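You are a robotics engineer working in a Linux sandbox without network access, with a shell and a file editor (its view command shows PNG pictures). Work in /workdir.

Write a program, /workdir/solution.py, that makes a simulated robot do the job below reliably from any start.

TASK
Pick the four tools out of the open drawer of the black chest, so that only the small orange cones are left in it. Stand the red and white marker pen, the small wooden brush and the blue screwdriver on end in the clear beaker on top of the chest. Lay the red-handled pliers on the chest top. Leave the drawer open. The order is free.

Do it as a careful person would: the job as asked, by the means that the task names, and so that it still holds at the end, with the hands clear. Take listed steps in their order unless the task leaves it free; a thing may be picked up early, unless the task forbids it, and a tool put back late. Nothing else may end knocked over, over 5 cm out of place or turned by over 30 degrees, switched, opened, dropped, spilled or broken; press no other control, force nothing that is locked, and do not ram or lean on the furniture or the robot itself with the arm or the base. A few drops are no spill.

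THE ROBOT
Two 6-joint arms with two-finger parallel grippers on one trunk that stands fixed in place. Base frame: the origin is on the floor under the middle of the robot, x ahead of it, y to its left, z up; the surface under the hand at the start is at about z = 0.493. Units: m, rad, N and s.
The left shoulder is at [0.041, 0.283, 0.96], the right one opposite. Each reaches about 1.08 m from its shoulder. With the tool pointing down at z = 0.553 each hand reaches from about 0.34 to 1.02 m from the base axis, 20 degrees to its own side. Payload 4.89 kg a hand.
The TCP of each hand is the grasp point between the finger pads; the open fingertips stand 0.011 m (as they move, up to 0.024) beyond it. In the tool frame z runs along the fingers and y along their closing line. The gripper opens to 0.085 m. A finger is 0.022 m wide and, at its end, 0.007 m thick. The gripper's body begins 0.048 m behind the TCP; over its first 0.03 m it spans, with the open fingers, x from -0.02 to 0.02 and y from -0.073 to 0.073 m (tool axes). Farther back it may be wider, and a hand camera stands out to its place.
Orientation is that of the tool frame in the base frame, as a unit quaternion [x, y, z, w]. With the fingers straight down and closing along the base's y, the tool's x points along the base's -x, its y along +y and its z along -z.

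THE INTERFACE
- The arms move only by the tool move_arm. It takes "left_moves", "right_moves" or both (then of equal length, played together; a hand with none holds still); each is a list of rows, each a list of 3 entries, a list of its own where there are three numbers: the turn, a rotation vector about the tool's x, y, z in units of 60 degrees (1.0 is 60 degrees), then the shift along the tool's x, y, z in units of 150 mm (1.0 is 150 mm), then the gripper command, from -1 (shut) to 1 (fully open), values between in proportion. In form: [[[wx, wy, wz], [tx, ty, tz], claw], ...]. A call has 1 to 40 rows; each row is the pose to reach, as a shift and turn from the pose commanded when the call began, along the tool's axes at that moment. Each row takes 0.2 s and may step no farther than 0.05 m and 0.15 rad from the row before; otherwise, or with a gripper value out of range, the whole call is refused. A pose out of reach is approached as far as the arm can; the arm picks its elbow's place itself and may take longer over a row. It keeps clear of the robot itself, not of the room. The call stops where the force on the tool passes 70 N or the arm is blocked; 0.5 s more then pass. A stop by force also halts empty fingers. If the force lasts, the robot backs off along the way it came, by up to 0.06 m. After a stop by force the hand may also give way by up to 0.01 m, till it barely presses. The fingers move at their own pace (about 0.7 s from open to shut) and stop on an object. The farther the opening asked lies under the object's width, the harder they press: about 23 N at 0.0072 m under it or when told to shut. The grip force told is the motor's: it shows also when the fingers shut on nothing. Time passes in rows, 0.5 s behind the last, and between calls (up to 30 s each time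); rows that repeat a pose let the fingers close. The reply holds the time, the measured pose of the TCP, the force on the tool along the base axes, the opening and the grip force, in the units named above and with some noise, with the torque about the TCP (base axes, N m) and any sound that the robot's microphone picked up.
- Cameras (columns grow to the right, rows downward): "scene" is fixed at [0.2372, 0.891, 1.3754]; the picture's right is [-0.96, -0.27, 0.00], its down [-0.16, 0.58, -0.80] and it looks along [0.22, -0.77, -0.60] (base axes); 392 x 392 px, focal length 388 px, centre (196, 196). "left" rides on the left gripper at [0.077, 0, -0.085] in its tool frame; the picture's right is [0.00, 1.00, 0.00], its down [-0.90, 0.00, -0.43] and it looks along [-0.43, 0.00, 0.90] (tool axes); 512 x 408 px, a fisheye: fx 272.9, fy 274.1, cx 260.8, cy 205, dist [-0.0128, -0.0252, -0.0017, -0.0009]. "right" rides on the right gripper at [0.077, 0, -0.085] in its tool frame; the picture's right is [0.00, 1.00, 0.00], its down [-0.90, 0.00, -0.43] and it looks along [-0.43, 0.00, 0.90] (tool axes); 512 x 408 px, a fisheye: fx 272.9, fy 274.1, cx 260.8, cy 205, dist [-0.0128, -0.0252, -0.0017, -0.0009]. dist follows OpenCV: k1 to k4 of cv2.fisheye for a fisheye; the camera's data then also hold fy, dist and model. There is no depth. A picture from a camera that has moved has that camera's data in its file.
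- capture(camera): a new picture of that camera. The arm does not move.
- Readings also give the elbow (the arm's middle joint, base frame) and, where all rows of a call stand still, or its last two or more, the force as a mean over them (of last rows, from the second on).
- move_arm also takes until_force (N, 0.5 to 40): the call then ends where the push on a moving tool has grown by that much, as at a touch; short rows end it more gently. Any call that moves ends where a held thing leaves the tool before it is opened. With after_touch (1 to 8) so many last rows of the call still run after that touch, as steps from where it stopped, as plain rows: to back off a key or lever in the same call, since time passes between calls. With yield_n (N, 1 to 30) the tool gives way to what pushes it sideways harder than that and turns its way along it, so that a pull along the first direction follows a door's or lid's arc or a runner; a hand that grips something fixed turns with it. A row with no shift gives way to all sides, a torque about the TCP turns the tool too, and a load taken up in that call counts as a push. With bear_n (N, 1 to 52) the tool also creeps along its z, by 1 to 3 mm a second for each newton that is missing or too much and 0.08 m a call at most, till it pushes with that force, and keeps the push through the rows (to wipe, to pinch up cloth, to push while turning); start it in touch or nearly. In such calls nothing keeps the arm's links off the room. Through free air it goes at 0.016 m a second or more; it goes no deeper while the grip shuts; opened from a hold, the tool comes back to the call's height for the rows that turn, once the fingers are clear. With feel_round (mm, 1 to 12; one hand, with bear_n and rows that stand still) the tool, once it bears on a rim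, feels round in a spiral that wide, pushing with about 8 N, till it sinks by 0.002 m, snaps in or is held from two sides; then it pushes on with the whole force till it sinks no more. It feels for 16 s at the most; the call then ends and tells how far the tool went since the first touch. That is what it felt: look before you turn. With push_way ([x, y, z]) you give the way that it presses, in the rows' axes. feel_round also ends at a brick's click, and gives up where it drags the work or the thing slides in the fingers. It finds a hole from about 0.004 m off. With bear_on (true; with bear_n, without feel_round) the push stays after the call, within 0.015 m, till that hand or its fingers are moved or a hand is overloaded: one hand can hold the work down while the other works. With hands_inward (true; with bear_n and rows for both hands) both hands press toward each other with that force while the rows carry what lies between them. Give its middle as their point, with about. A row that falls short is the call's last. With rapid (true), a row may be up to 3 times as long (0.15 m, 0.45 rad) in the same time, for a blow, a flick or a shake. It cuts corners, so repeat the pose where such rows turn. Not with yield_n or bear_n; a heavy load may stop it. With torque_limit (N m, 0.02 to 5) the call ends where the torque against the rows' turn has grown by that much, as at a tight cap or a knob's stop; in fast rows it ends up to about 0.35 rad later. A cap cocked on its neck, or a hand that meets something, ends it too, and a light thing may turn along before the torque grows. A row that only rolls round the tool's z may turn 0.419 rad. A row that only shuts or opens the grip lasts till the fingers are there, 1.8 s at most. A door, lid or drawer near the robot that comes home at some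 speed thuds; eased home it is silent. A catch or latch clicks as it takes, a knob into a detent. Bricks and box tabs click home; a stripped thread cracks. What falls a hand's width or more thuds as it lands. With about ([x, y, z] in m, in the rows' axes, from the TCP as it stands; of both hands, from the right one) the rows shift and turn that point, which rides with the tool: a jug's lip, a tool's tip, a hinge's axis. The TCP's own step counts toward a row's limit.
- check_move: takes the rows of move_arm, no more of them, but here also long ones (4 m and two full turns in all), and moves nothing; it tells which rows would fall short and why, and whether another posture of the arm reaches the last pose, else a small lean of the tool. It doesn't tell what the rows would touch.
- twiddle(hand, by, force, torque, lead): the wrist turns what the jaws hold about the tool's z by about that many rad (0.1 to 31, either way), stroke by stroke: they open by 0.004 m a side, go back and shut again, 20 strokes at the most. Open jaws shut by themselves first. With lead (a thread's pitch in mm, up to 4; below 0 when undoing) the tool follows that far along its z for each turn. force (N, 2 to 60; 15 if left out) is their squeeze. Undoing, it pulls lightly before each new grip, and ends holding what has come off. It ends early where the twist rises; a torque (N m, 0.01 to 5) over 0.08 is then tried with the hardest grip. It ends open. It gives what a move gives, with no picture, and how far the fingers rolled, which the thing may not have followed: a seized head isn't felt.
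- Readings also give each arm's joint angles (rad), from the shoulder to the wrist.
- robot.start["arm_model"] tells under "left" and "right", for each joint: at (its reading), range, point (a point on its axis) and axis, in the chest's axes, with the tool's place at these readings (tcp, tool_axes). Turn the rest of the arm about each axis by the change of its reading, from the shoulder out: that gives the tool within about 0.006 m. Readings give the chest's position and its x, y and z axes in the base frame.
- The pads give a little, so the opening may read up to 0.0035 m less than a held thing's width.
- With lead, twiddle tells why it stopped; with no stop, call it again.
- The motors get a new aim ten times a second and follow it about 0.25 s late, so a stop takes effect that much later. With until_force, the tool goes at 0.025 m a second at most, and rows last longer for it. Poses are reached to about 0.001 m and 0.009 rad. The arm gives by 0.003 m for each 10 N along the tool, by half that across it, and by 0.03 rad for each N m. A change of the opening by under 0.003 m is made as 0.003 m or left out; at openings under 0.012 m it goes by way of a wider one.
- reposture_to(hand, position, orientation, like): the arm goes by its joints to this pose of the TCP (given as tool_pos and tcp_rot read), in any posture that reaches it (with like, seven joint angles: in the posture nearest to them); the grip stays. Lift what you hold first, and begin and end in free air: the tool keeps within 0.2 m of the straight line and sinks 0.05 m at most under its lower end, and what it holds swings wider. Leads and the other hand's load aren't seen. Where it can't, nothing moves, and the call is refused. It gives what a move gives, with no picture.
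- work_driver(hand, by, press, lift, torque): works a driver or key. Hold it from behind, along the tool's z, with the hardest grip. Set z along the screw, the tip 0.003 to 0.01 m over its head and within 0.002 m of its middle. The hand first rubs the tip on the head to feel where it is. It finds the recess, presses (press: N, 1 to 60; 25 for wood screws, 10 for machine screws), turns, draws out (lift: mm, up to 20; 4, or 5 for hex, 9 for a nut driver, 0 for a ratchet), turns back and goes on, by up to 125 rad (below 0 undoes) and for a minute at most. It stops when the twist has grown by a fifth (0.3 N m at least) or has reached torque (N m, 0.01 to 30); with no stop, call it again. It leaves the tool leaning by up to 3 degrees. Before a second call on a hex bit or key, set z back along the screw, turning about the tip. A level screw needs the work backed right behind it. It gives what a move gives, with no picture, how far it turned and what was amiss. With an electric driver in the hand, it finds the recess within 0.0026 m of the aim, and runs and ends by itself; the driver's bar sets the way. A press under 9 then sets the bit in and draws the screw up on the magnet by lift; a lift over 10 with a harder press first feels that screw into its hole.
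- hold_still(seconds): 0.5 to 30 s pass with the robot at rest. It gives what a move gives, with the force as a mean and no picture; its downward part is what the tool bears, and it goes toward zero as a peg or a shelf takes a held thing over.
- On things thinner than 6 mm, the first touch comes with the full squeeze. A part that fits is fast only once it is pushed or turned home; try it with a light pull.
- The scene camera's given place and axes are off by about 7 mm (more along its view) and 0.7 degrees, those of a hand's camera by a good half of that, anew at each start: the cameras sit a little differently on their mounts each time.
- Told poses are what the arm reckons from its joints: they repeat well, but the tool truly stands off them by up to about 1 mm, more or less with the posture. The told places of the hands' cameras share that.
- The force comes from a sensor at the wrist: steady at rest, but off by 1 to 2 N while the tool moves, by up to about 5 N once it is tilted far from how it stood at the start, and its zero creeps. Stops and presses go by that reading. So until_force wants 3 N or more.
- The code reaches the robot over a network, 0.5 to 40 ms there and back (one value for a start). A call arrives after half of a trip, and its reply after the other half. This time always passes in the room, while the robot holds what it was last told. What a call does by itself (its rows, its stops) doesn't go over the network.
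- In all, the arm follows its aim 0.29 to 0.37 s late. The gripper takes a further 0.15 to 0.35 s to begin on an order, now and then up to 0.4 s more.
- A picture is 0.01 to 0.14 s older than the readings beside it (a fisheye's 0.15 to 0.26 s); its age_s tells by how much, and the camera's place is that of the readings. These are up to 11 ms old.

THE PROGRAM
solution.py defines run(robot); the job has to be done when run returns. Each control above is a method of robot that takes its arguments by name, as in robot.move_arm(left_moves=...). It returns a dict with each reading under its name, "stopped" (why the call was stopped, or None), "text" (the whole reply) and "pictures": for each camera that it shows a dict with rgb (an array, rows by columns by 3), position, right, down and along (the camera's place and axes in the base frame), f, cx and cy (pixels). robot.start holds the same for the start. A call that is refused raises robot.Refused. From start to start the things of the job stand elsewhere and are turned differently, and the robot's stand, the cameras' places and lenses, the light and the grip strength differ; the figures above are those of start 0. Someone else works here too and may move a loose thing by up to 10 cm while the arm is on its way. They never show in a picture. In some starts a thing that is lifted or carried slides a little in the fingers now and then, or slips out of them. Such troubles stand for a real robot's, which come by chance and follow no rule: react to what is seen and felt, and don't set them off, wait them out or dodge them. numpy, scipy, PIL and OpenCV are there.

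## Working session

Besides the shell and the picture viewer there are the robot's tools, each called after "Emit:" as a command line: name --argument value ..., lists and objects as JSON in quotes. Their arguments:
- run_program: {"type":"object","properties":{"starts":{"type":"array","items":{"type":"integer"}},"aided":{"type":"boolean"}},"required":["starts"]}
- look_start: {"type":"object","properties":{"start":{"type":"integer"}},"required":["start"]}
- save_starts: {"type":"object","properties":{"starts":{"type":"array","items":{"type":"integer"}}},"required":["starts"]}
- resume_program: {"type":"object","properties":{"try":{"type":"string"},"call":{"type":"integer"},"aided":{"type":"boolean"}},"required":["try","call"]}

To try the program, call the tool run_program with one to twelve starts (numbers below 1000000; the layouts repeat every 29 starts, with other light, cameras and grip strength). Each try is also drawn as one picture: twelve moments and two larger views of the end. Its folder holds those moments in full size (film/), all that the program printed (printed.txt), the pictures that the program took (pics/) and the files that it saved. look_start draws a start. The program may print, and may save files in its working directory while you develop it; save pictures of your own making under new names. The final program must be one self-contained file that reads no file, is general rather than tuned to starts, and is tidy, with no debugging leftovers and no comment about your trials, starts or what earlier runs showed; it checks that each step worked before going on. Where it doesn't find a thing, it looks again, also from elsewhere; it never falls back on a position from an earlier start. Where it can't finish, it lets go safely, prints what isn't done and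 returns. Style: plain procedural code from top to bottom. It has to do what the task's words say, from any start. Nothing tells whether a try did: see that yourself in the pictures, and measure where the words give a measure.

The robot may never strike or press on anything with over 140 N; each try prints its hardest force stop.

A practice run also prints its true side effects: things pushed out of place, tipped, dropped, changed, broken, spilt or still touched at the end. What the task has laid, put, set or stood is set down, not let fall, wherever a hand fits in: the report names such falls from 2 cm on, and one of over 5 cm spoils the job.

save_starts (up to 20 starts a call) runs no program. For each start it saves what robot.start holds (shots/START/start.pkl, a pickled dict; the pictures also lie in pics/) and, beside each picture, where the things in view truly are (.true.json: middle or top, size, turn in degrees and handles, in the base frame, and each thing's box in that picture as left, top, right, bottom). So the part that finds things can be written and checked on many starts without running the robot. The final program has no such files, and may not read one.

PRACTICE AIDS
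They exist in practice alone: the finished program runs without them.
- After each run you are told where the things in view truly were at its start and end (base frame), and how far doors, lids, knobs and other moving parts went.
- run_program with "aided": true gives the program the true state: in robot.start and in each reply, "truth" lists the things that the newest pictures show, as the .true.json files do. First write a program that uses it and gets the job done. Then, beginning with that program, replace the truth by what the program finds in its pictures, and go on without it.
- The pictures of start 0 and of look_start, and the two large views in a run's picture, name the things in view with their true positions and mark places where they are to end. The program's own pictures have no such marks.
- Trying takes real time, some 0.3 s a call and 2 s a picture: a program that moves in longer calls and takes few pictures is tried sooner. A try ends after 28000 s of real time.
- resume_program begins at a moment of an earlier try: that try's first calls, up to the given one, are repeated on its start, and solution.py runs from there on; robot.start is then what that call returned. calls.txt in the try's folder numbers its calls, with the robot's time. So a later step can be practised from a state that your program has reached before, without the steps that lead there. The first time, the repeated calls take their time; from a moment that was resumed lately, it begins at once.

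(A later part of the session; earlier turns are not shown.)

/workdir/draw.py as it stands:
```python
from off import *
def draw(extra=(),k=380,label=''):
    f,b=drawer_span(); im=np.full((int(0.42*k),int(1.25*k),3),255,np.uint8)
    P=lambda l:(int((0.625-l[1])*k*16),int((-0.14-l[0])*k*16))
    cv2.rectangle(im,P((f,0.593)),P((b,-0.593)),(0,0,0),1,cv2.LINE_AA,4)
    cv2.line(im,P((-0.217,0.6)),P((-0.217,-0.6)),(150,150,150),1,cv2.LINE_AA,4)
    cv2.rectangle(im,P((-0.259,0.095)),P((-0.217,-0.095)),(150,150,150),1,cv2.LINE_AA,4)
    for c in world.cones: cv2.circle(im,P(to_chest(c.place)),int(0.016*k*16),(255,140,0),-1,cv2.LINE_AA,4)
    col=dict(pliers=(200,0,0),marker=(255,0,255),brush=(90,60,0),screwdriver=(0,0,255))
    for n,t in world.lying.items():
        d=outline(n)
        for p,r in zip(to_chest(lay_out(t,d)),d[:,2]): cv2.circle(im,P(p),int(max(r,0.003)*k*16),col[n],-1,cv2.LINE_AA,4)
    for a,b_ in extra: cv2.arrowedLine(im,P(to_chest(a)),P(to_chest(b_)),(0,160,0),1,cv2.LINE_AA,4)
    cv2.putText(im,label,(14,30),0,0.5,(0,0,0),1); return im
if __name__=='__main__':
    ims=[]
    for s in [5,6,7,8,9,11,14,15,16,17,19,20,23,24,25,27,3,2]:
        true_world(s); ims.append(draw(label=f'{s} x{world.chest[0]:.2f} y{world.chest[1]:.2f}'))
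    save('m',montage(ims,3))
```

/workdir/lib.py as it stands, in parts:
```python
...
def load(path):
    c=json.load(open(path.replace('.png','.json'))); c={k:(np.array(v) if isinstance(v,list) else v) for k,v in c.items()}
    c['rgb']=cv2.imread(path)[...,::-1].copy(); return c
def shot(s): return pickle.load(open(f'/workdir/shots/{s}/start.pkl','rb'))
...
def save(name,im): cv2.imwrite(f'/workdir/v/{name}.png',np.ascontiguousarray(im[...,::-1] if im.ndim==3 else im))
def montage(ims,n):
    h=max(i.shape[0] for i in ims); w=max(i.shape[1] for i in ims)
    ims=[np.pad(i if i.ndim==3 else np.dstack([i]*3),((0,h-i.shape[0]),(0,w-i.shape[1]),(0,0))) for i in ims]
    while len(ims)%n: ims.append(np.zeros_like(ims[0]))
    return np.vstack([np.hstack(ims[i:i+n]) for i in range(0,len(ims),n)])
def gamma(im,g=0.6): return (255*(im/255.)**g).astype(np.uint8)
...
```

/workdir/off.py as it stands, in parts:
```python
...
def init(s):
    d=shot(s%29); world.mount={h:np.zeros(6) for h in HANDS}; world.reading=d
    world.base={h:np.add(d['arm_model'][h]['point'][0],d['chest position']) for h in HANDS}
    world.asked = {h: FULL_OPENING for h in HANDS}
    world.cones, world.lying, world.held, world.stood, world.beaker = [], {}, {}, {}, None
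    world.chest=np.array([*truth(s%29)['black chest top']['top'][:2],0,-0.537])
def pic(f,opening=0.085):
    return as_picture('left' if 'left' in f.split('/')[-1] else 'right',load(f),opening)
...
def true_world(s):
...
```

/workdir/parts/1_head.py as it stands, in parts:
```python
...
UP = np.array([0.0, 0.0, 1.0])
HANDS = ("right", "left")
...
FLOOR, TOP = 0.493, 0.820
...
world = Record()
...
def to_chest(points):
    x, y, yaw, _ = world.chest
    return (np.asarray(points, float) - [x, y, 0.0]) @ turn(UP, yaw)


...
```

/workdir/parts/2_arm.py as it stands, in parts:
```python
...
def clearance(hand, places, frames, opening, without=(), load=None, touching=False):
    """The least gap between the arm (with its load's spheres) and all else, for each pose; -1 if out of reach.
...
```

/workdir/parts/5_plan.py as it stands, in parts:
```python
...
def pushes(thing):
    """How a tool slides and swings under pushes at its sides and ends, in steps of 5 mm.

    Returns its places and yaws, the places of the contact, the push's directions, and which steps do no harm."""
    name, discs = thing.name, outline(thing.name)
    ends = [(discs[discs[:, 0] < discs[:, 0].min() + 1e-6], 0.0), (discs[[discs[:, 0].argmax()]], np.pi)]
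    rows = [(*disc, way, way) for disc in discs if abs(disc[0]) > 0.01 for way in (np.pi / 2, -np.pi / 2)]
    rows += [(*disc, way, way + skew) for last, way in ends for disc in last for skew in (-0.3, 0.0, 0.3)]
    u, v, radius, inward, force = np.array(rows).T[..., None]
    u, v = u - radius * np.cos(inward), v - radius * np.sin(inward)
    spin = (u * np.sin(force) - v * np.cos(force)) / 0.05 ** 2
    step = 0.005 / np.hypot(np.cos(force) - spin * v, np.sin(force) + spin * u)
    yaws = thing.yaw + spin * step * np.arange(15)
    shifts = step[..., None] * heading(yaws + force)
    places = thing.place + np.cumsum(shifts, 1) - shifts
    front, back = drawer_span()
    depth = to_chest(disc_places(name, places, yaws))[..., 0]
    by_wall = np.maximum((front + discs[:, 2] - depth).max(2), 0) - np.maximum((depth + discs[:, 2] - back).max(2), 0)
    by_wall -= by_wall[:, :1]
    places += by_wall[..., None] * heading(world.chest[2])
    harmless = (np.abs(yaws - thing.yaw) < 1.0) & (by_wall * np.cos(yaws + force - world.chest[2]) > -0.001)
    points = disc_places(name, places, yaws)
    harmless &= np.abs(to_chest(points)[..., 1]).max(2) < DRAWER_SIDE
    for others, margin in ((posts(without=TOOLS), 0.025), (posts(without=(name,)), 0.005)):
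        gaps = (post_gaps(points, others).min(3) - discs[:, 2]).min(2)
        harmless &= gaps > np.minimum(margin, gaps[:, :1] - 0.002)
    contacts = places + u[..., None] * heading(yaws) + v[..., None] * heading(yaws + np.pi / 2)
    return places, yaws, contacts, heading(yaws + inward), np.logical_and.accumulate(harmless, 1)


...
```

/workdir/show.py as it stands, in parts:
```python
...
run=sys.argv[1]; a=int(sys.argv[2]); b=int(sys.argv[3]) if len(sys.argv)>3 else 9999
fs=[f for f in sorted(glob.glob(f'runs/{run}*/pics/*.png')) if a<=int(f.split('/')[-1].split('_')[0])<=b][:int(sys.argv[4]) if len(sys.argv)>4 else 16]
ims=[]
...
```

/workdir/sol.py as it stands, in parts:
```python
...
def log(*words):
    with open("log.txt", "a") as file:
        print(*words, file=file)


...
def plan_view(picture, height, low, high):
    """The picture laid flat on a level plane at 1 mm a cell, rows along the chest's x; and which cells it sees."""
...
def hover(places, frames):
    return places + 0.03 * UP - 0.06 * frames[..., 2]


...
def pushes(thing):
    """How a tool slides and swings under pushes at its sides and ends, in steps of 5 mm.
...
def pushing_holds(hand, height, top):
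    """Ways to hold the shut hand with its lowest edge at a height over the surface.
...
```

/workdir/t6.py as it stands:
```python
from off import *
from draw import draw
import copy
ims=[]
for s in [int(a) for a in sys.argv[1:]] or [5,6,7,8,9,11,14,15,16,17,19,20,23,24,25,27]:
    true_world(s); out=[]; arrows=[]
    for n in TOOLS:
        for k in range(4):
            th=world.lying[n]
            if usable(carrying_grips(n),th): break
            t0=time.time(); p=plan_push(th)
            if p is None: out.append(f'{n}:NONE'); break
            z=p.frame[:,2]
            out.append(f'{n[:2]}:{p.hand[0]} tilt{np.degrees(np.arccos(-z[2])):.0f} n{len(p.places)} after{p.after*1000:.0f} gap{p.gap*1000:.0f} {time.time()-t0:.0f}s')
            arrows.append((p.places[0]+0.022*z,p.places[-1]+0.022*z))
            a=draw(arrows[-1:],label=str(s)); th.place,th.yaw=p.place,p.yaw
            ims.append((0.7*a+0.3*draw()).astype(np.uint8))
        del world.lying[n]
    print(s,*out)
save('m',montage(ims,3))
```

```bash
cd /workdir; ls runs/009_start35; sed -n '/^push/,$p' runs/009_start35/log.txt | cut -c1-190 | head -24; echo; sed -n '/^push/,$p' runs/009_start45/log.txt | cut -c1-190 | head -18
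```

```text
calls.txt
film
film.png
log.txt
pics
printed.txt
solution.py
push pliers left False 0.025678096771240236 0.0022315067447721956 to [ 0.7955 -0.1463  0.5015] 323.70384399062
    left 4 {} t 120 [ 0.699  -0.0049  0.6082] [0.2 0.3 0.5] 0.0 None
    left 25 {} t 126 [ 0.7831 -0.0827  0.6017] [-1.9  0.3  0.7] 0.0 None
    snap left
    left 30 {'until_force': 4} t 133 [ 0.8145 -0.0829  0.5208] [-1.4  0.4  0.6] 0.0 None
    snap left
    left 14 {'until_force': 12} t 138 [ 0.7554 -0.1199  0.5229] [-1.1  1.5  1.3] 0.0 None
    left 1 {} t 139 [ 0.7555 -0.1207  0.5233] [-1.6  0.3  0.9] 0.0 None
    left 8 {} t 141 [ 0.7239 -0.1188  0.6011] [-1.6  0.   0.4] 0.0 None
    left 20 {} t 146 [ 0.7777 -0.136   0.7245] [-1.4  0.4  0.5] 0.0 None
    left 4 {} t 149 [ 0.7776 -0.1361  0.7245] [-1.6  0.4  0.4] 0.0848 None
    snap left
    see brush:0.91/0.00/1.00/0.75@[0.8375 0.0568],88 2
    left 5 {} t 155 [ 0.7437 -0.0409  0.8043] [-0.1  0.  -0.3] 0.0848 None
    snap left
    see brush:0.95/0.00/1.00/0.89@[0.8363 0.0555],88 screwdriver:0.92/0.04/1.00/0.94@[ 0.613  -0.1819],180 marker:0.86/0.27/1.00/0.87@[0.603  0.1707],352 6
    left 14 {} t 164 [0.743  0.359  0.8044] [-0.1  0.  -0.2] 0.0848 None
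    snap left
    see brush:0.94/0.00/1.00/0.75@[0.8351 0.0586],88 marker:0.69/0.16/1.00/0.89@[0.6035 0.1711],352 0
    left 16 {} t 173 [0.4601 0.4818 1.16  ] [ 0.4 -0.2  0.2] 0.0848 None
    right 21 {} t 178 [ 0.6824 -0.1913  0.6563] [-0.1  0.7  0.1] 0.0851 None
    snap right
    see screwdriver:0.94/0.03/1.00/1.00@[ 0.612  -0.1842],180 brush:0.71/0.00/1.00/0.86@[ 0.6424 -0.3322],1 6
    right 5 {} t 184 [ 0.7826 -0.1911  0.6634] [ 0.4  0.7 -0.3] 0.0851 None

push pliers right False 0.023020795047283174 0.002089824275672436 to [ 0.8172 -0.103   0.5015] 48.56228004248819
    left 25 {} t 120 [0.4597 0.4822 1.1605] [ 0.1 -0.3  0.1] 0.0852 None
    right 4 {} t 123 [ 0.4591 -0.483   1.1586] [-0.6  0.3  0.1] 0.0 None
    right 25 {} t 129 [ 0.7925 -0.1306  0.5955] [-1.9 -0.3 -0.1] 0.0 None
    snap right
    right 30 {'until_force': 4} t 136 [ 0.8287 -0.1525  0.5202] [-3.  -0.5  2.4] 0.0 None
    snap right
    right 10 {'until_force': 12} t 140 [ 0.7826 -0.1309  0.5206] [-1.  -1.1  0.1] 0.0 None
    right 1 {} t 141 [ 0.7831 -0.1314  0.5202] [-1.1 -0.9  1.4] 0.0 None
    right 8 {} t 143 [ 0.7503 -0.1132  0.5958] [-1.3 -0.3 -0.4] 0.0 None
    right 21 {} t 149 [0.7444 0.0085 0.8045] [-0.5  0.3 -0.4] 0.0 None
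    right 4 {} t 151 [0.7443 0.0085 0.8046] [-0.7  0.3 -0.5] 0.0852 None
    snap right
    see brush:0.91/0.00/1.00/0.80@[0.8134 0.2619],236 screwdriver:0.91/0.03/1.00/0.93@[ 0.6117 -0.1342],180 marker:0.79/0.08/1.00/0.83@[0.5945 0.2542],306 6
    right 23 {} t 162 [ 0.4618 -0.4843  1.1596] [-0.1  0.8 -0.1] 0.0852 None
    left 16 {} t 166 [0.7464 0.4083 0.8062] [0.  0.  0.6] 0.0852 None
    snap left
    see brush:0.95/0.00/1.00/0.89@[0.8105 0.2628],236 0
```

```bash
cd /workdir && grep -v '^    ' runs/009_start37/log.txt | cut -c1-170; grep -B12 -A12 'TROUBLE the right hand stopped' runs/009_start37/log.txt | cut -c1-170; grep -B14 'TROUBLE the fingers did' runs/009_start37/log.txt | cut -c1-170
```

```text
beaker [ 0.899  -0.3038  0.914 ] 0.2833007 0.15445511
right mount [ 0.0004 -0.0061 -0.0022  0.0055  0.005   0.0068] 0.0877222278409846 29 6
left mount [-0.0008 -0.0015  0.0009 -0.0071 -0.001  -0.0002] 0.10942569142990521 22 6
[ 1.05307724  0.20748804  0.00627266 -0.53672228]
pick pliers right 30.0 0.005 -1 0.068
  early 0.010931174027948964
TROUBLE the fingers did not meet the surface beside the pliers
push pliers right False 0.026815637558698653 0.006509686468541622 to [0.7685 0.0149 0.5015] 248.11326953574232
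pick pliers right -15.0 0.005 1 0.068
  early 8.050555362271172e-05
  lay -0.00033872895445541396
push marker right True -1 0.002859057331085205 to [0.5581 0.109  0.502 ] 269.50395566291843
push marker right True -1 0.007306862384080889 to [0.5678 0.1132 0.502 ] 270.23717356578425
push marker right True -1 0.008 to [0.5804 0.1138 0.502 ] 269.9089779035637
push marker right False 0.038113282442092895 0.007169624438881874 to [0.6211 0.1006 0.502 ] 231.9459042934783
pick marker right 0.0 0.0 -1 0.038
  early -0.00014068287034041393
TROUBLE the right hand stopped on its way: stopped in row 7 (right hand): the held thing left the tool; the commanded pose is now the measured one
pick marker right 0.0 0.0 1 0.038
  early 5.931712965956404e-05
  lay 0.0016460184147347734
pick marker right 45.0 -0.054 1.0 0.038
  early 0.00020031298428024868
  rim [ 0.886  -0.2988  0.914 ] 0.19 0.17
  rim [ 0.885  -0.2998  0.914 ] 0.38 0.06
  plan [ 8. 38. 30.] 0.013574543540020275
  stand 0.001281265839850776
pick screwdriver left 0.0 -0.03 -1 0.0335
  early 7.174909675122798e-05
  lay 0.03650002173913458
TROUBLE the screwdriver slipped out of the fingers
pick screwdriver right 45.0 -0.05 1.0 0.0345
  early 0.00012641383591793787
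  rim [ 0.801  -0.3104  0.914 ] 0.21 0.2
TROUBLE no free way for the right hand
    snap right
    see brush:0.87/0.00/1.00/0.83@[0.6059 0.2836],154 marker:0.85/0.12/1.00/0.91@[0.6173 0.1018],230 0
    right 1 {} t 507 [0.6177 0.1024 0.6079] [-0.1  0.1  0.9] 0.0384 None
    right 22 {'until_force': 4} t 512 [0.6178 0.1019 0.5208] [ 0.1 -0.7  0.3] 0.0384 None
    right 13 {'until_force': 3} t 514 [0.6173 0.1019 0.5158] [-0.3 -0.6  0.8] 0.0384 stopped in row 8 (
  early -0.00014068287034041393
    right 1 {} t 515 [0.6175 0.1018 0.5179] [-0.7 -0.3  0.4] 0.0384 None
    right 4 {} t 517 [0.6175 0.1018 0.5179] [-0.9 -0.4  0.1] 0.0167 None
    right 4 {} t 519 [0.6172 0.1018 0.5303] [ 0.2 -0.3  0.2] 0.0167 None
    right 8 {} t 521 [0.6172 0.1021 0.6083] [ 0.1 -0.4  0.3] 0.0167 None
    snap right
    right 40 {} t 524 [0.6734 0.1025 0.6078] [0.1 0.  0.6] 0.0 stopped in row 7 (right hand): the held thing left the tool; the commanded pose is now the measured one
TROUBLE the right hand stopped on its way: stopped in row 7 (right hand): the held thing left the tool; the commanded pose is now the measured one
    snap right
    right 27 {} t 532 [ 0.7434 -0.0947  0.8035] [ 0.2 -0.3  0.4] 0.0 None
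    right 4 {} t 534 [ 0.7435 -0.0946  0.8035] [-0.2  0.1  0.7] 0.0853 None
    snap right
    see screwdriver:0.90/0.03/1.00/0.93@[ 0.6155 -0.2345],180 brush:0.87/0.00/1.00/0.72@[0.6072 0.284 ],154 marker:0.83/0.28/1.00/0.88@[0.6735 0.1171],235 6
pick marker right 0.0 0.0 1 0.038
    right 4 {} t 550 [ 0.7435 -0.0946  0.8035] [-0.3 -0.1  0.5] 0.0381 None
    right 10 {} t 553 [0.6725 0.1174 0.6094] [-0.5 -0.1  0.9] 0.0381 None
    snap right
    see marker:0.82/0.04/1.00/0.91@[0.6756 0.118 ],234 1
    right 1 {} t 557 [0.6757 0.1175 0.6085] [-1.  -0.2  0.7] 0.0381 None
    right 22 {'until_force': 4} t 562 [0.6751 0.1176 0.5203] [-0.2 -0.6  0.3] 0.0381 None
left mount [-0.0008 -0.0015  0.0009 -0.0071 -0.001  -0.0002] 0.10942569142990521 22 6
[ 1.05307724  0.20748804  0.00627266 -0.53672228]
    see pliers:0.92/0.00/1.00/0.91@[0.7806 0.0687],246 brush:0.89/0.00/1.00/0.73@[0.6057 0.2847],154 screwdriver:0.88/0.03/1.00/0.93@[ 0.6151 -0.2347],180 marker:0.80/0.1
    see brush:0.90/0.00/1.00/0.98@[0.6067 0.2841],154 pliers:0.88/0.00/1.00/0.85@[0.782  0.0679],247 marker:0.81/0.18/1.00/0.86@[0.5461 0.1089],270 0
pick pliers right 30.0 0.005 -1 0.068
    left 27 {} t 121 [0.4605 0.4837 1.1603] [-0.3  0.  -0.1] 0.0853 None
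    right 4 {} t 123 [ 0.4595 -0.4854  1.1581] [ 1.  -0.1  0.2] 0.0685 None
    right 38 {} t 132 [0.7667 0.0299 0.5996] [-0.2 -0.5  0. ] 0.0685 None
    snap right
    see brush:0.89/0.00/1.00/0.61@[0.6075 0.2825],154 pliers:0.87/0.00/0.96/1.00@[0.7811 0.068 ],246 0
    right 1 {} t 136 [0.7651 0.0314 0.5999] [ 0.  -0.2 -1. ] 0.0685 None
    right 22 {'until_force': 4} t 141 [0.7757 0.0553 0.5242] [-0.4 -0.2  1.9] 0.0685 stopped in row 22 
  early 0.010931174027948964
    right 8 {} t 143 [0.7637 0.0282 0.6062] [ 0.  -0.6 -0.4] 0.0685 None
TROUBLE the fingers did not meet the surface beside the pliers
```

```bash
cd /workdir && cat > pics.py <<'EOF'
import sys,glob,cv2,re
from lib import *
def snaps(run):
    """(file, context lines) for each snap in the log"""
    d=glob.glob(f'runs/{run}')[0]; fs=[f for f in sorted(glob.glob(d+'/pics/*.png'),key=lambda f:int(f.split('/')[-1].split('_')[0])) if '/000_' not in f]
    L=open(d+'/log.txt').read().split('\n'); idx=[i for i,l in enumerate(L) if l.startswith('    snap')]
    out=[]
    for f,i in zip(fs,idx):
        head=next((l for l in L[i::-1] if l and not l.startswith(' ')),'')
        out.append((f,head,L[i+1]))
    return out
def tile(f,label='',crop=(0,340,50,470)):
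    im=gamma(load(f)['rgb'][crop[0]:crop[1],crop[2]:crop[3]],0.75).copy(); cv2.putText(im,f.split('/')[1][4:]+' '+f.split('/')[-1][:-4]+' '+label,(3,14),0,0.45,(255,255,0),1); return im
EOF
python3 - <<'EOF'
import os,sys; os.chdir('/workdir'); sys.path.insert(0,'.')
from pics import *
ims=[]
for r in ('009_start35','009_start45'):
    S=[s for s in snaps(r) if s[1].startswith('push')]; ims+=[tile(s[0]) for s in S[1:4]]
for r in ('009_start34','009_start37'):
    ims+=[tile(s[0],s[2][-10:]) for s in snaps(r) if s[2].startswith('  rim')]
save('m',montage(ims,3))
EOF
```

```text
(no output)
```

View /workdir/v/m.png

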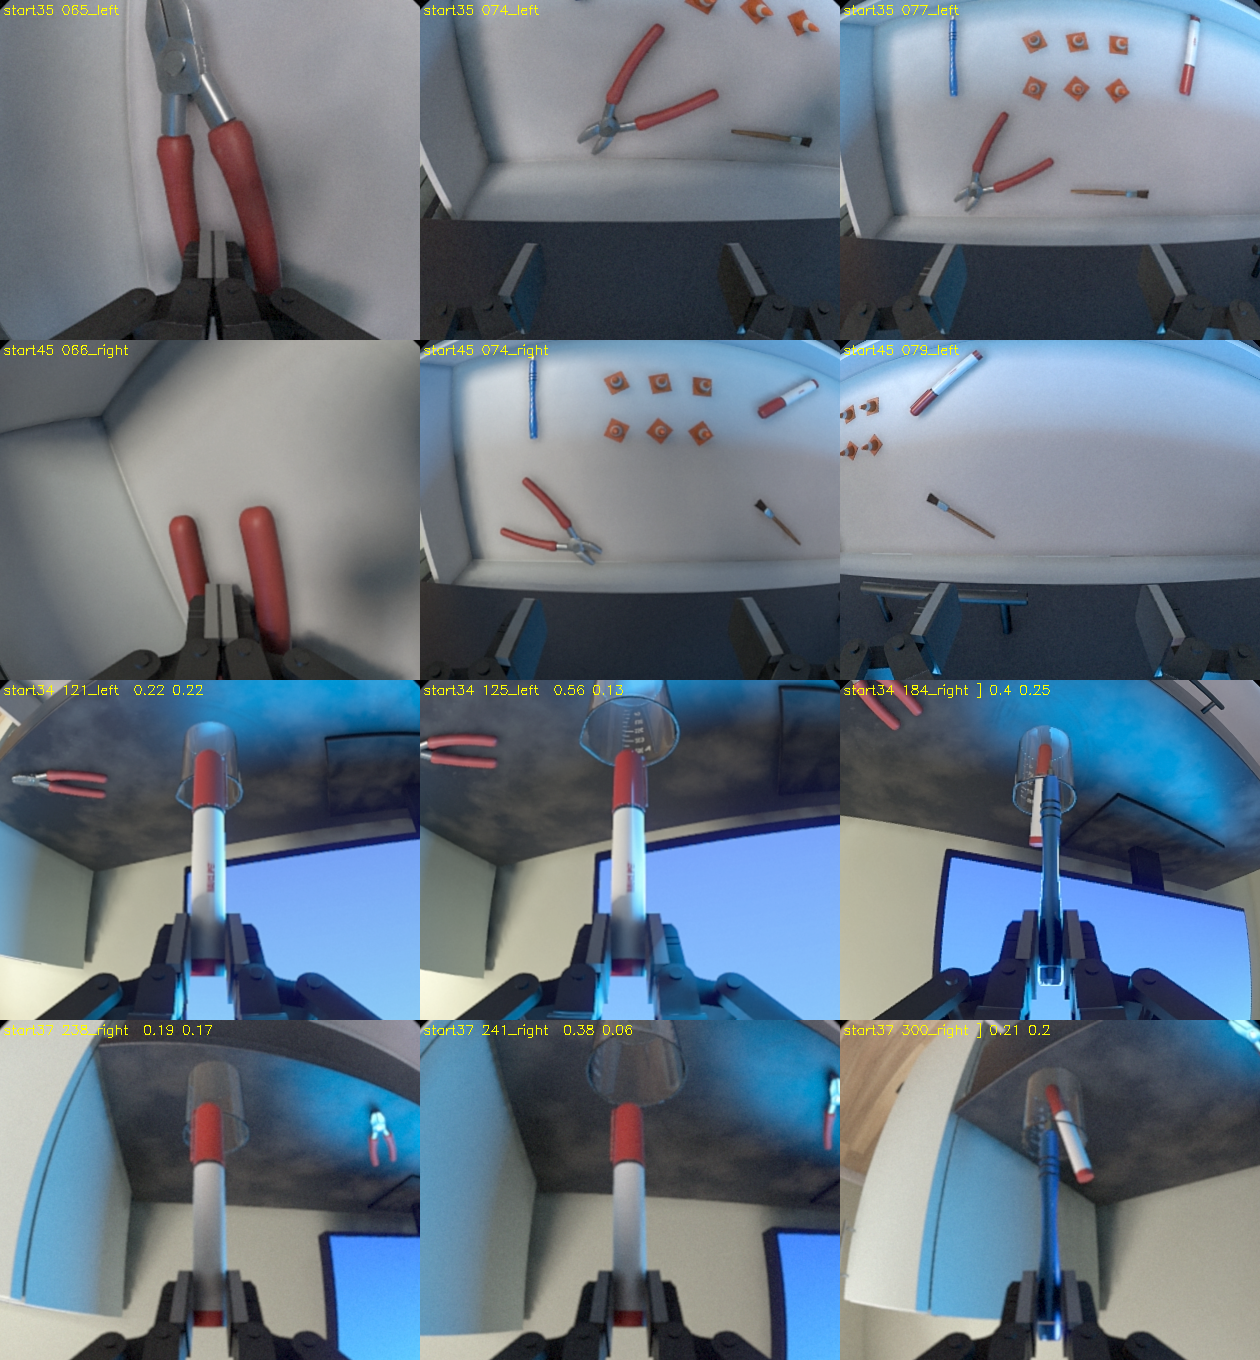

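```bash
cd /workdir && grep -A4 'TROUBLE the fingers did' runs/009_start37/log.txt | cut -c1-200; grep -B1 bear_n runs/009_start37/log.txt | sed 's/.push_way.*}/}/' | cut -c1-150; grep -B5 'lay 0.036' runs/009_start37/log.txt | cut -c1-170; grep -v '^    ' runs/009_start34/log.txt | cut -c1-150; python3 - <<'EOF'
import os,sys; os.chdir('/workdir'); sys.path.insert(0,'.')
from lib import *
R=[]
for s in range(29):
    d=shot(s)
    for h in ('left','right'):
        F=Rot.from_quat(d[h+'_tcp_rot']).as_matrix(); c=d['pictures'][h]
        R.append([*((np.array(c['position'])-d[h+'_tool_pos'])@F),*(np.array(c['along'])@F),c['f'],c['cx'],c['cy']])
R=np.array(R); print(R.min(0).round(3)); print(R.max(0).round(3))
EOF
```

```text
TROUBLE the fingers did not meet the surface beside the pliers
    right 31 {} t 150 [ 0.7434 -0.0953  0.8044] [0.  0.4 0.2] 0.0685 None
    right 4 {} t 153 [ 0.7435 -0.0952  0.8044] [0.2 0.6 0.1] 0.0853 None
    snap right
    see screwdriver:0.90/0.03/1.00/0.94@[ 0.6151 -0.2347],180 brush:0.88/0.00/1.00/0.71@[0.6057 0.2844],154 pliers:0.88/0.00/1.00/0.91@[0.7989 0.0113],276 marker:0.79/0.16/1.00/0.85@[0.5442 0.1156],26
    right 14 {'until_force': 3} t 299 [0.557  0.1038 0.5316] [0.  0.8 1.6] 0.0 stopped in row 10 
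    right 18 {'bear_n': 4, } t 303 [0.5904 0.1039 0.5243] [0.  0.9 1.3] 0.0 None
--
    right 14 {'until_force': 3} t 350 [0.5614 0.1076 0.5317] [-0.1  0.8  1.2] 0.0 stopped in row 10 
    right 18 {'bear_n': 4, } t 354 [0.5998 0.1091 0.5283] [-0.8  0.5  0.9] 0.0 None
--
    right 14 {'until_force': 3} t 404 [0.5663 0.1134 0.5366] [0.  0.6 1.3] 0.0 stopped in row 11 
    right 18 {'bear_n': 4, } t 408 [0.6037 0.1132 0.5281] [ 0.  -0.1  0.1] 0.0 None
    snap left
    left 36 {} t 705 [0.6854 0.0023 0.6091] [-0.3  0.3 -0.1] 0.0121 None
    left 26 {} t 711 [0.7112 0.1722 0.607 ] [-0.5 -0.1  0. ] 0.0121 None
    snap left
    left 21 {'until_force': 4} t 715 [0.7126 0.1726 0.5546] [-0.4  0.8 -0.3] 0.0 stopped in row 14 (left hand): the held thing left the tool; the commanded pose is now th
  lay 0.03650002173913458
beaker [0.9825 0.041  0.914 ] 0.6062766 0.17933813
right mount [0.0005 0.0032 0.0006 0.0022 0.0003 0.0004] 0.06280878790448696 28 6
left mount [ 0.0012  0.0019  0.0019 -0.0002  0.006   0.0014] 0.08150973252771365 22 6
[ 1.05484361e+00  2.08451727e-01  7.23429911e-04 -5.35698235e-01]
push pliers right False 0.022695731580257415 0.003987505808472633 to [ 0.8075 -0.0054  0.5015] 231.24949679105072
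pick pliers right 45.0 0.005 -1 0.068
  early -0.00013687050354838082
  lay -1.8384855537179057e-05
pick marker left 45.0 -0.054 1.0 0.038
  early 0.00030031298428012665
  rim [1.0795 0.058  0.914 ] 0.22 0.22
  rim [0.9865 0.042  0.914 ] 0.56 0.13
  plan [-22.   8.  30.] 0.013575361996638556
  stand -0.0005187341601492479
pick screwdriver left 0.0 -0.03 -1 0.0335
  early 0.00017174909675110595
  lay 0.00010002173913448154
pick screwdriver right 45.0 -0.05 1.0 0.0345
  early 0.00022641383591781583
  rim [0.9865 0.042  0.914 ] 0.4 0.25
TROUBLE no free way for the right hand
[ 7.500e-02 -1.000e-03 -8.600e-02 -4.320e-01 -3.000e-03  9.020e-01
  2.729e+02  2.608e+02  2.050e+02]
[ 7.800e-02  1.000e-03 -8.300e-02 -4.280e-01  2.000e-03  9.040e-01
  2.729e+02  2.608e+02  2.050e+02]
```

```bash
cd /workdir && python3 - <<'EOF'
p='parts/5_plan.py'; s=open(p).read()
old=s[s.index("    ends = [(discs[discs[:, 0] <"):s.index("    u, v, radius, inward, force")]
new='''    rows = [(*disc, way, way) for disc in discs for way in (np.pi / 2, -np.pi / 2)
            if abs(disc[0]) > 0.01 and disc[1] * way <= 0]
    rows += [(*disc, way, way + skew) for disc, way in ((discs[0], 0.0), (discs[-1], np.pi))
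             for skew in (-0.3, 0.0, 0.3) if disc[1] == 0]
'''
s=s.replace(old,new)
s=s.replace('''    Returns its places and yaws, the places of the contact''','''    The pliers' handles are pushed from outside only, since they would swing open. Returns the tool's places and
    yaws, the places of the contact''')
open(p,'w').write(s)
EOF
python3 t6.py 5 6 7 14 16 17 19 20 23 24 && python3 - <<'EOF'
import os,sys; os.chdir('/workdir'); sys.path.insert(0,'.')
from off import *
ims=[cv2.imread('v/m.png')[...,::-1]]
row=[]
for f,c in (('runs/009_start35/pics/074_left.png',(-0.266,-0.399)),('runs/009_start45/pics/074_right.png',(-0.214,-0.43)),('runs/007_start0/pics/059_left.png',(-0.25,-0.18))):
    s=int(f.split('start')[1].split('/')[0]); init(s)
    im,_=plan_view(pic(f),FLOOR+0.008,np.array(c)-0.115,np.array(c)+0.115); row.append(cv2.resize(gamma(im),None,fx=2,fy=2,interpolation=cv2.INTER_CUBIC))
save('m',montage([ims[0],montage(row,3)],1))
EOF
```

```text
5 pl:r tilt32 n8 after23 gap4 5s
6 pl:r tilt39 n11 after24 gap3 6s br:r tilt39 n15 after32 gap4 3s
7 pl:l tilt32 n15 after35 gap5 4s
14 pl:r tilt23 n8 after25 gap8 2s
16 pl:r tilt23 n5 after-48 gap8 5s pl:l tilt39 n11 after-17 gap3 4s pl:l tilt39 n11 after31 gap3 2s
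17 pl:r tilt32 n8 after26 gap7 3s
19 pl:r tilt32 n8 after33 gap6 3s
20 pl:r tilt39 n15 after35 gap6 2s
23 pl:r tilt23 n8 after24 gap8 2s ma:l tilt11 n15 after38 gap8 4s
24 pl:r tilt32 n15 after28 gap6 1s
```

View /workdir/v/m.png

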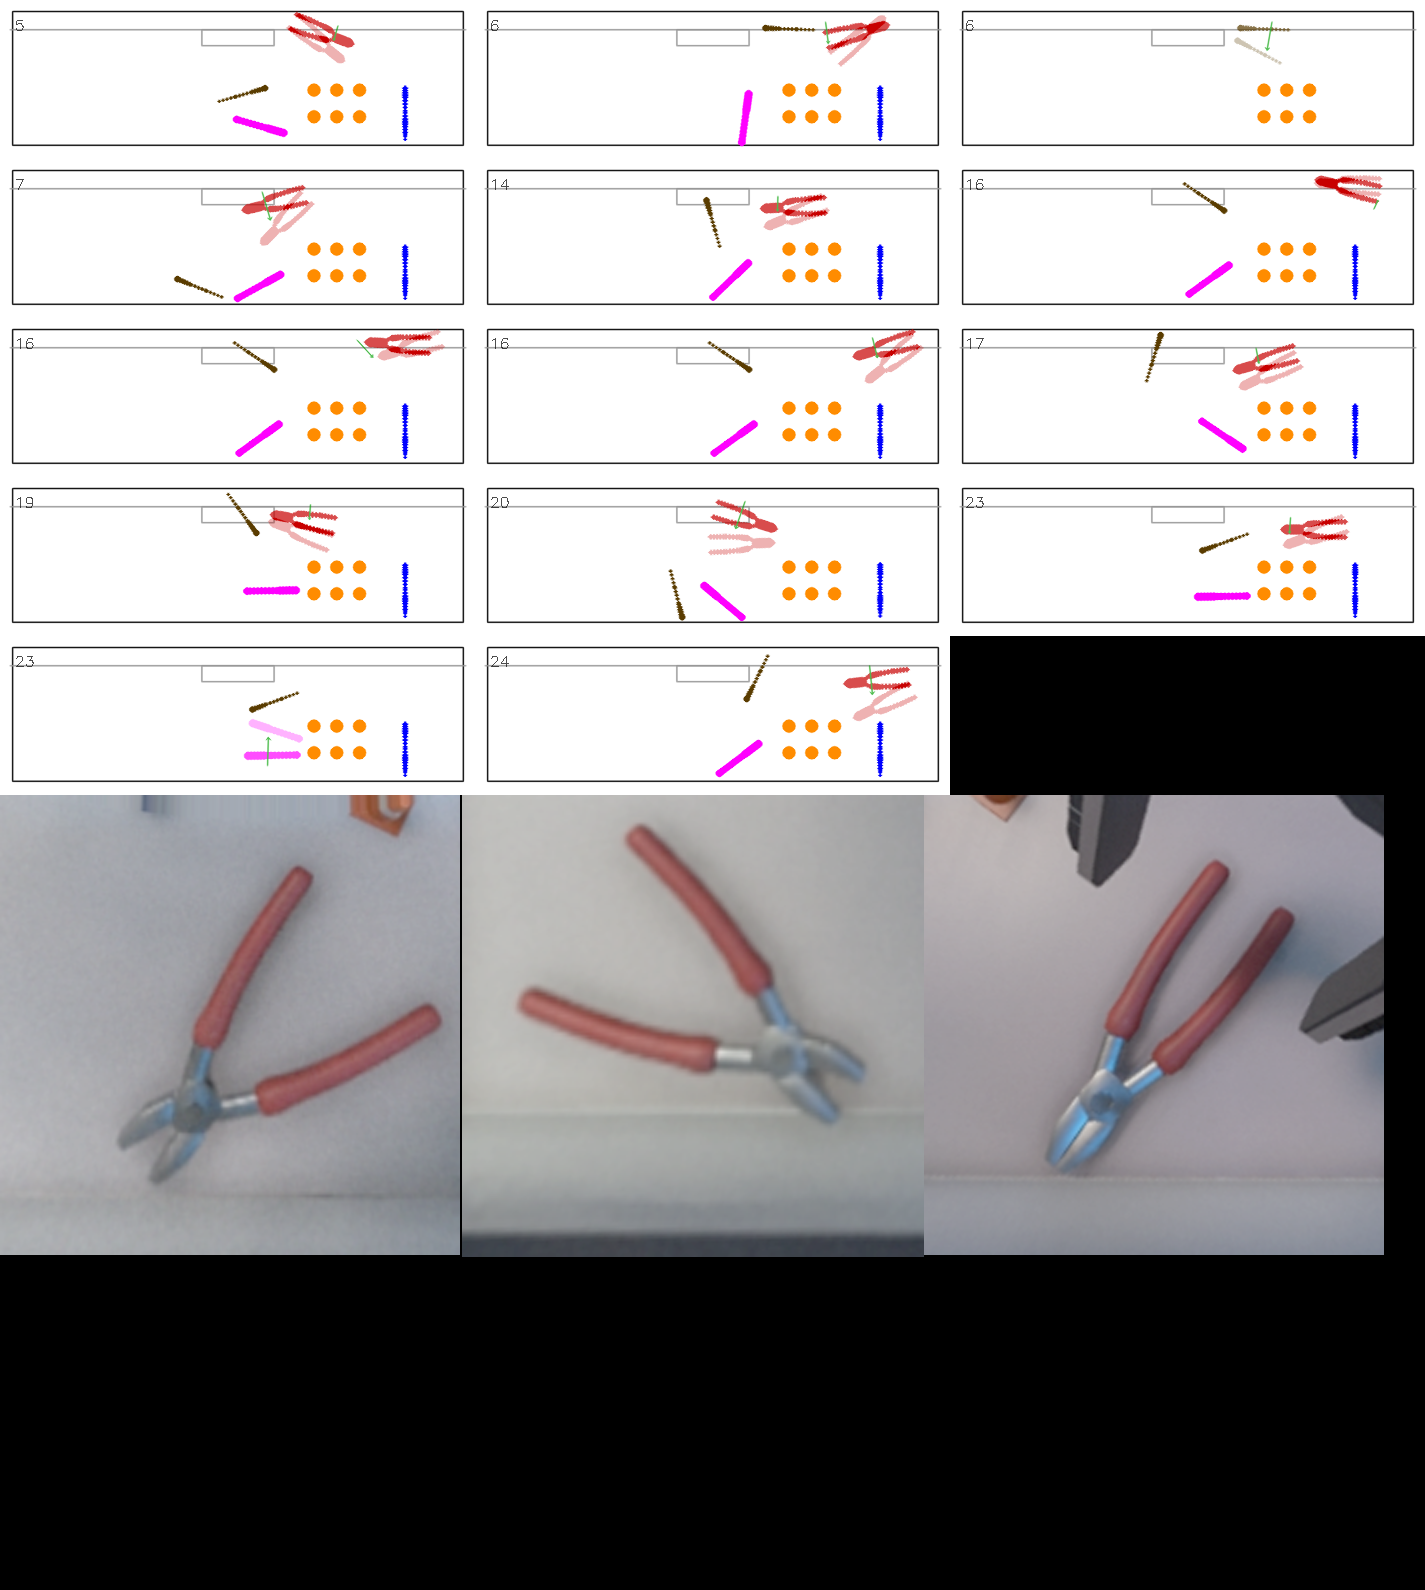

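```bash
cd /workdir && cat > t7.py <<'EOF'
from off import *
true_world(16); th=world.lying['pliers']; name='pliers'
places,yaws,contacts,ways,harm=pushes(th)
holds=[pushing_holds(h,0.35*0.017-0.0018,0.017) for h in HANDS]
for i in range(len(places)):
    if ways[i,0,0]<-0.5:
        c=to_chest(contacts[i,0]); out=[]
        for H in holds:
            reach=(np.einsum("hbk,k->hb",H.balls,ways[i,0])+H.radii).max(1)
            p=contacts[i,0]*[1,1,0]+FLOOR*UP+H.offsets-(reach[:,None]+0.004)*ways[i,0]
            g0=clearance(H.hand,p,H.frames,0.0,(name,),touching=True); g1=clearance(H.hand,hover(p,H.frames),H.frames,0.0,(name,),touching=True); g2=clearance(H.hand,p,H.frames,0.0,(),touching=True)+0.004
            g=np.minimum.reduce([g0,g1,g2]); b=g.argmax(); out.append((int(b//48),int(b//4%12),int(b%4),(np.array([g0[b],g1[b],g2[b]])*1000).round(1).tolist()))
        print(c.round(3)[:2],harm[i].sum(),out)
EOF
python3 t7.py
```

```text
[-0.204 -0.505] 5 [(3, 0, 2, [-4.5, 18.4, -0.5]), (0, 0, 0, [-1000.0, -1000.0, -996.0])]
[-0.202 -0.497] 5 [(3, 0, 2, [-4.5, 16.8, -0.5]), (0, 0, 0, [-1000.0, -1000.0, -996.0])]
[-0.201 -0.488] 5 [(3, 0, 2, [-4.4, 15.3, -0.4]), (0, 0, 0, [-1000.0, -1000.0, -996.0])]
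[-0.199 -0.48 ] 6 [(3, 0, 2, [-3.6, 13.9, 0.4]), (0, 0, 0, [-1000.0, -1000.0, -996.0])]
[-0.197 -0.472] 9 [(3, 0, 1, [-5.3, -5.0, -1.3]), (0, 0, 0, [-1000.0, -1000.0, -996.0])]
[-0.195 -0.466] 15 [(3, 0, 1, [-6.5, -6.4, -2.5]), (0, 0, 0, [-1000.0, -1000.0, -996.0])]
[-0.194 -0.456] 15 [(3, 0, 1, [-6.9, -7.7, -2.9]), (0, 0, 0, [-1000.0, -1000.0, -996.0])]
[-0.193 -0.447] 15 [(3, 0, 1, [-6.8, -9.0, -2.8]), (3, 11, 2, [-13.1, -9.0, -9.1])]
[-0.191 -0.438] 15 [(3, 0, 1, [-6.6, -10.4, -2.6]), (3, 11, 2, [-13.1, -10.3, -9.1])]
[-0.188 -0.411] 15 [(3, 0, 2, [-13.1, 7.7, -9.1]), (3, 11, 2, [-13.1, -13.4, -9.1])]
[-0.19  -0.404] 15 [(3, 0, 1, [-5.2, -11.4, -1.2]), (3, 0, 2, [-11.6, 8.6, -7.6])]
[-0.192 -0.398] 15 [(3, 0, 1, [-3.6, -9.7, -0.2]), (3, 0, 1, [-3.6, -9.7, -0.2])]
[-0.194 -0.392] 15 [(3, 0, 1, [-1.9, -8.1, 0.2]), (3, 0, 1, [-1.9, -8.1, 0.2])]
[-0.191 -0.384] 15 [(3, 0, 1, [-4.3, -10.4, -0.3]), (3, 0, 1, [-4.3, -10.4, -0.3])]
[-0.19  -0.377] 15 [(3, 0, 1, [-5.9, -12.0, -1.9]), (3, 0, 1, [-5.9, -12.0, -1.9])]
[-0.188 -0.37 ] 15 [(3, 0, 2, [-13.1, 7.7, -9.1]), (3, 0, 2, [-13.1, 7.7, -9.1])]
[-0.187 -0.363] 15 [(3, 0, 2, [-13.1, 7.0, -9.1]), (3, 0, 2, [-13.1, 7.0, -9.1])]
[-0.184 -0.354] 15 [(3, 0, 2, [-13.7, 4.7, -9.7]), (3, 0, 2, [-13.7, 4.7, -9.7])]
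[-0.187 -0.347] 15 [(3, 0, 2, [-13.1, 7.1, -9.1]), (3, 0, 2, [-13.1, 7.1, -9.1])]
[-0.189 -0.34 ] 15 [(3, 0, 1, [-6.6, -12.8, -2.6]), (3, 0, 1, [-6.6, -12.8, -2.6])]
```

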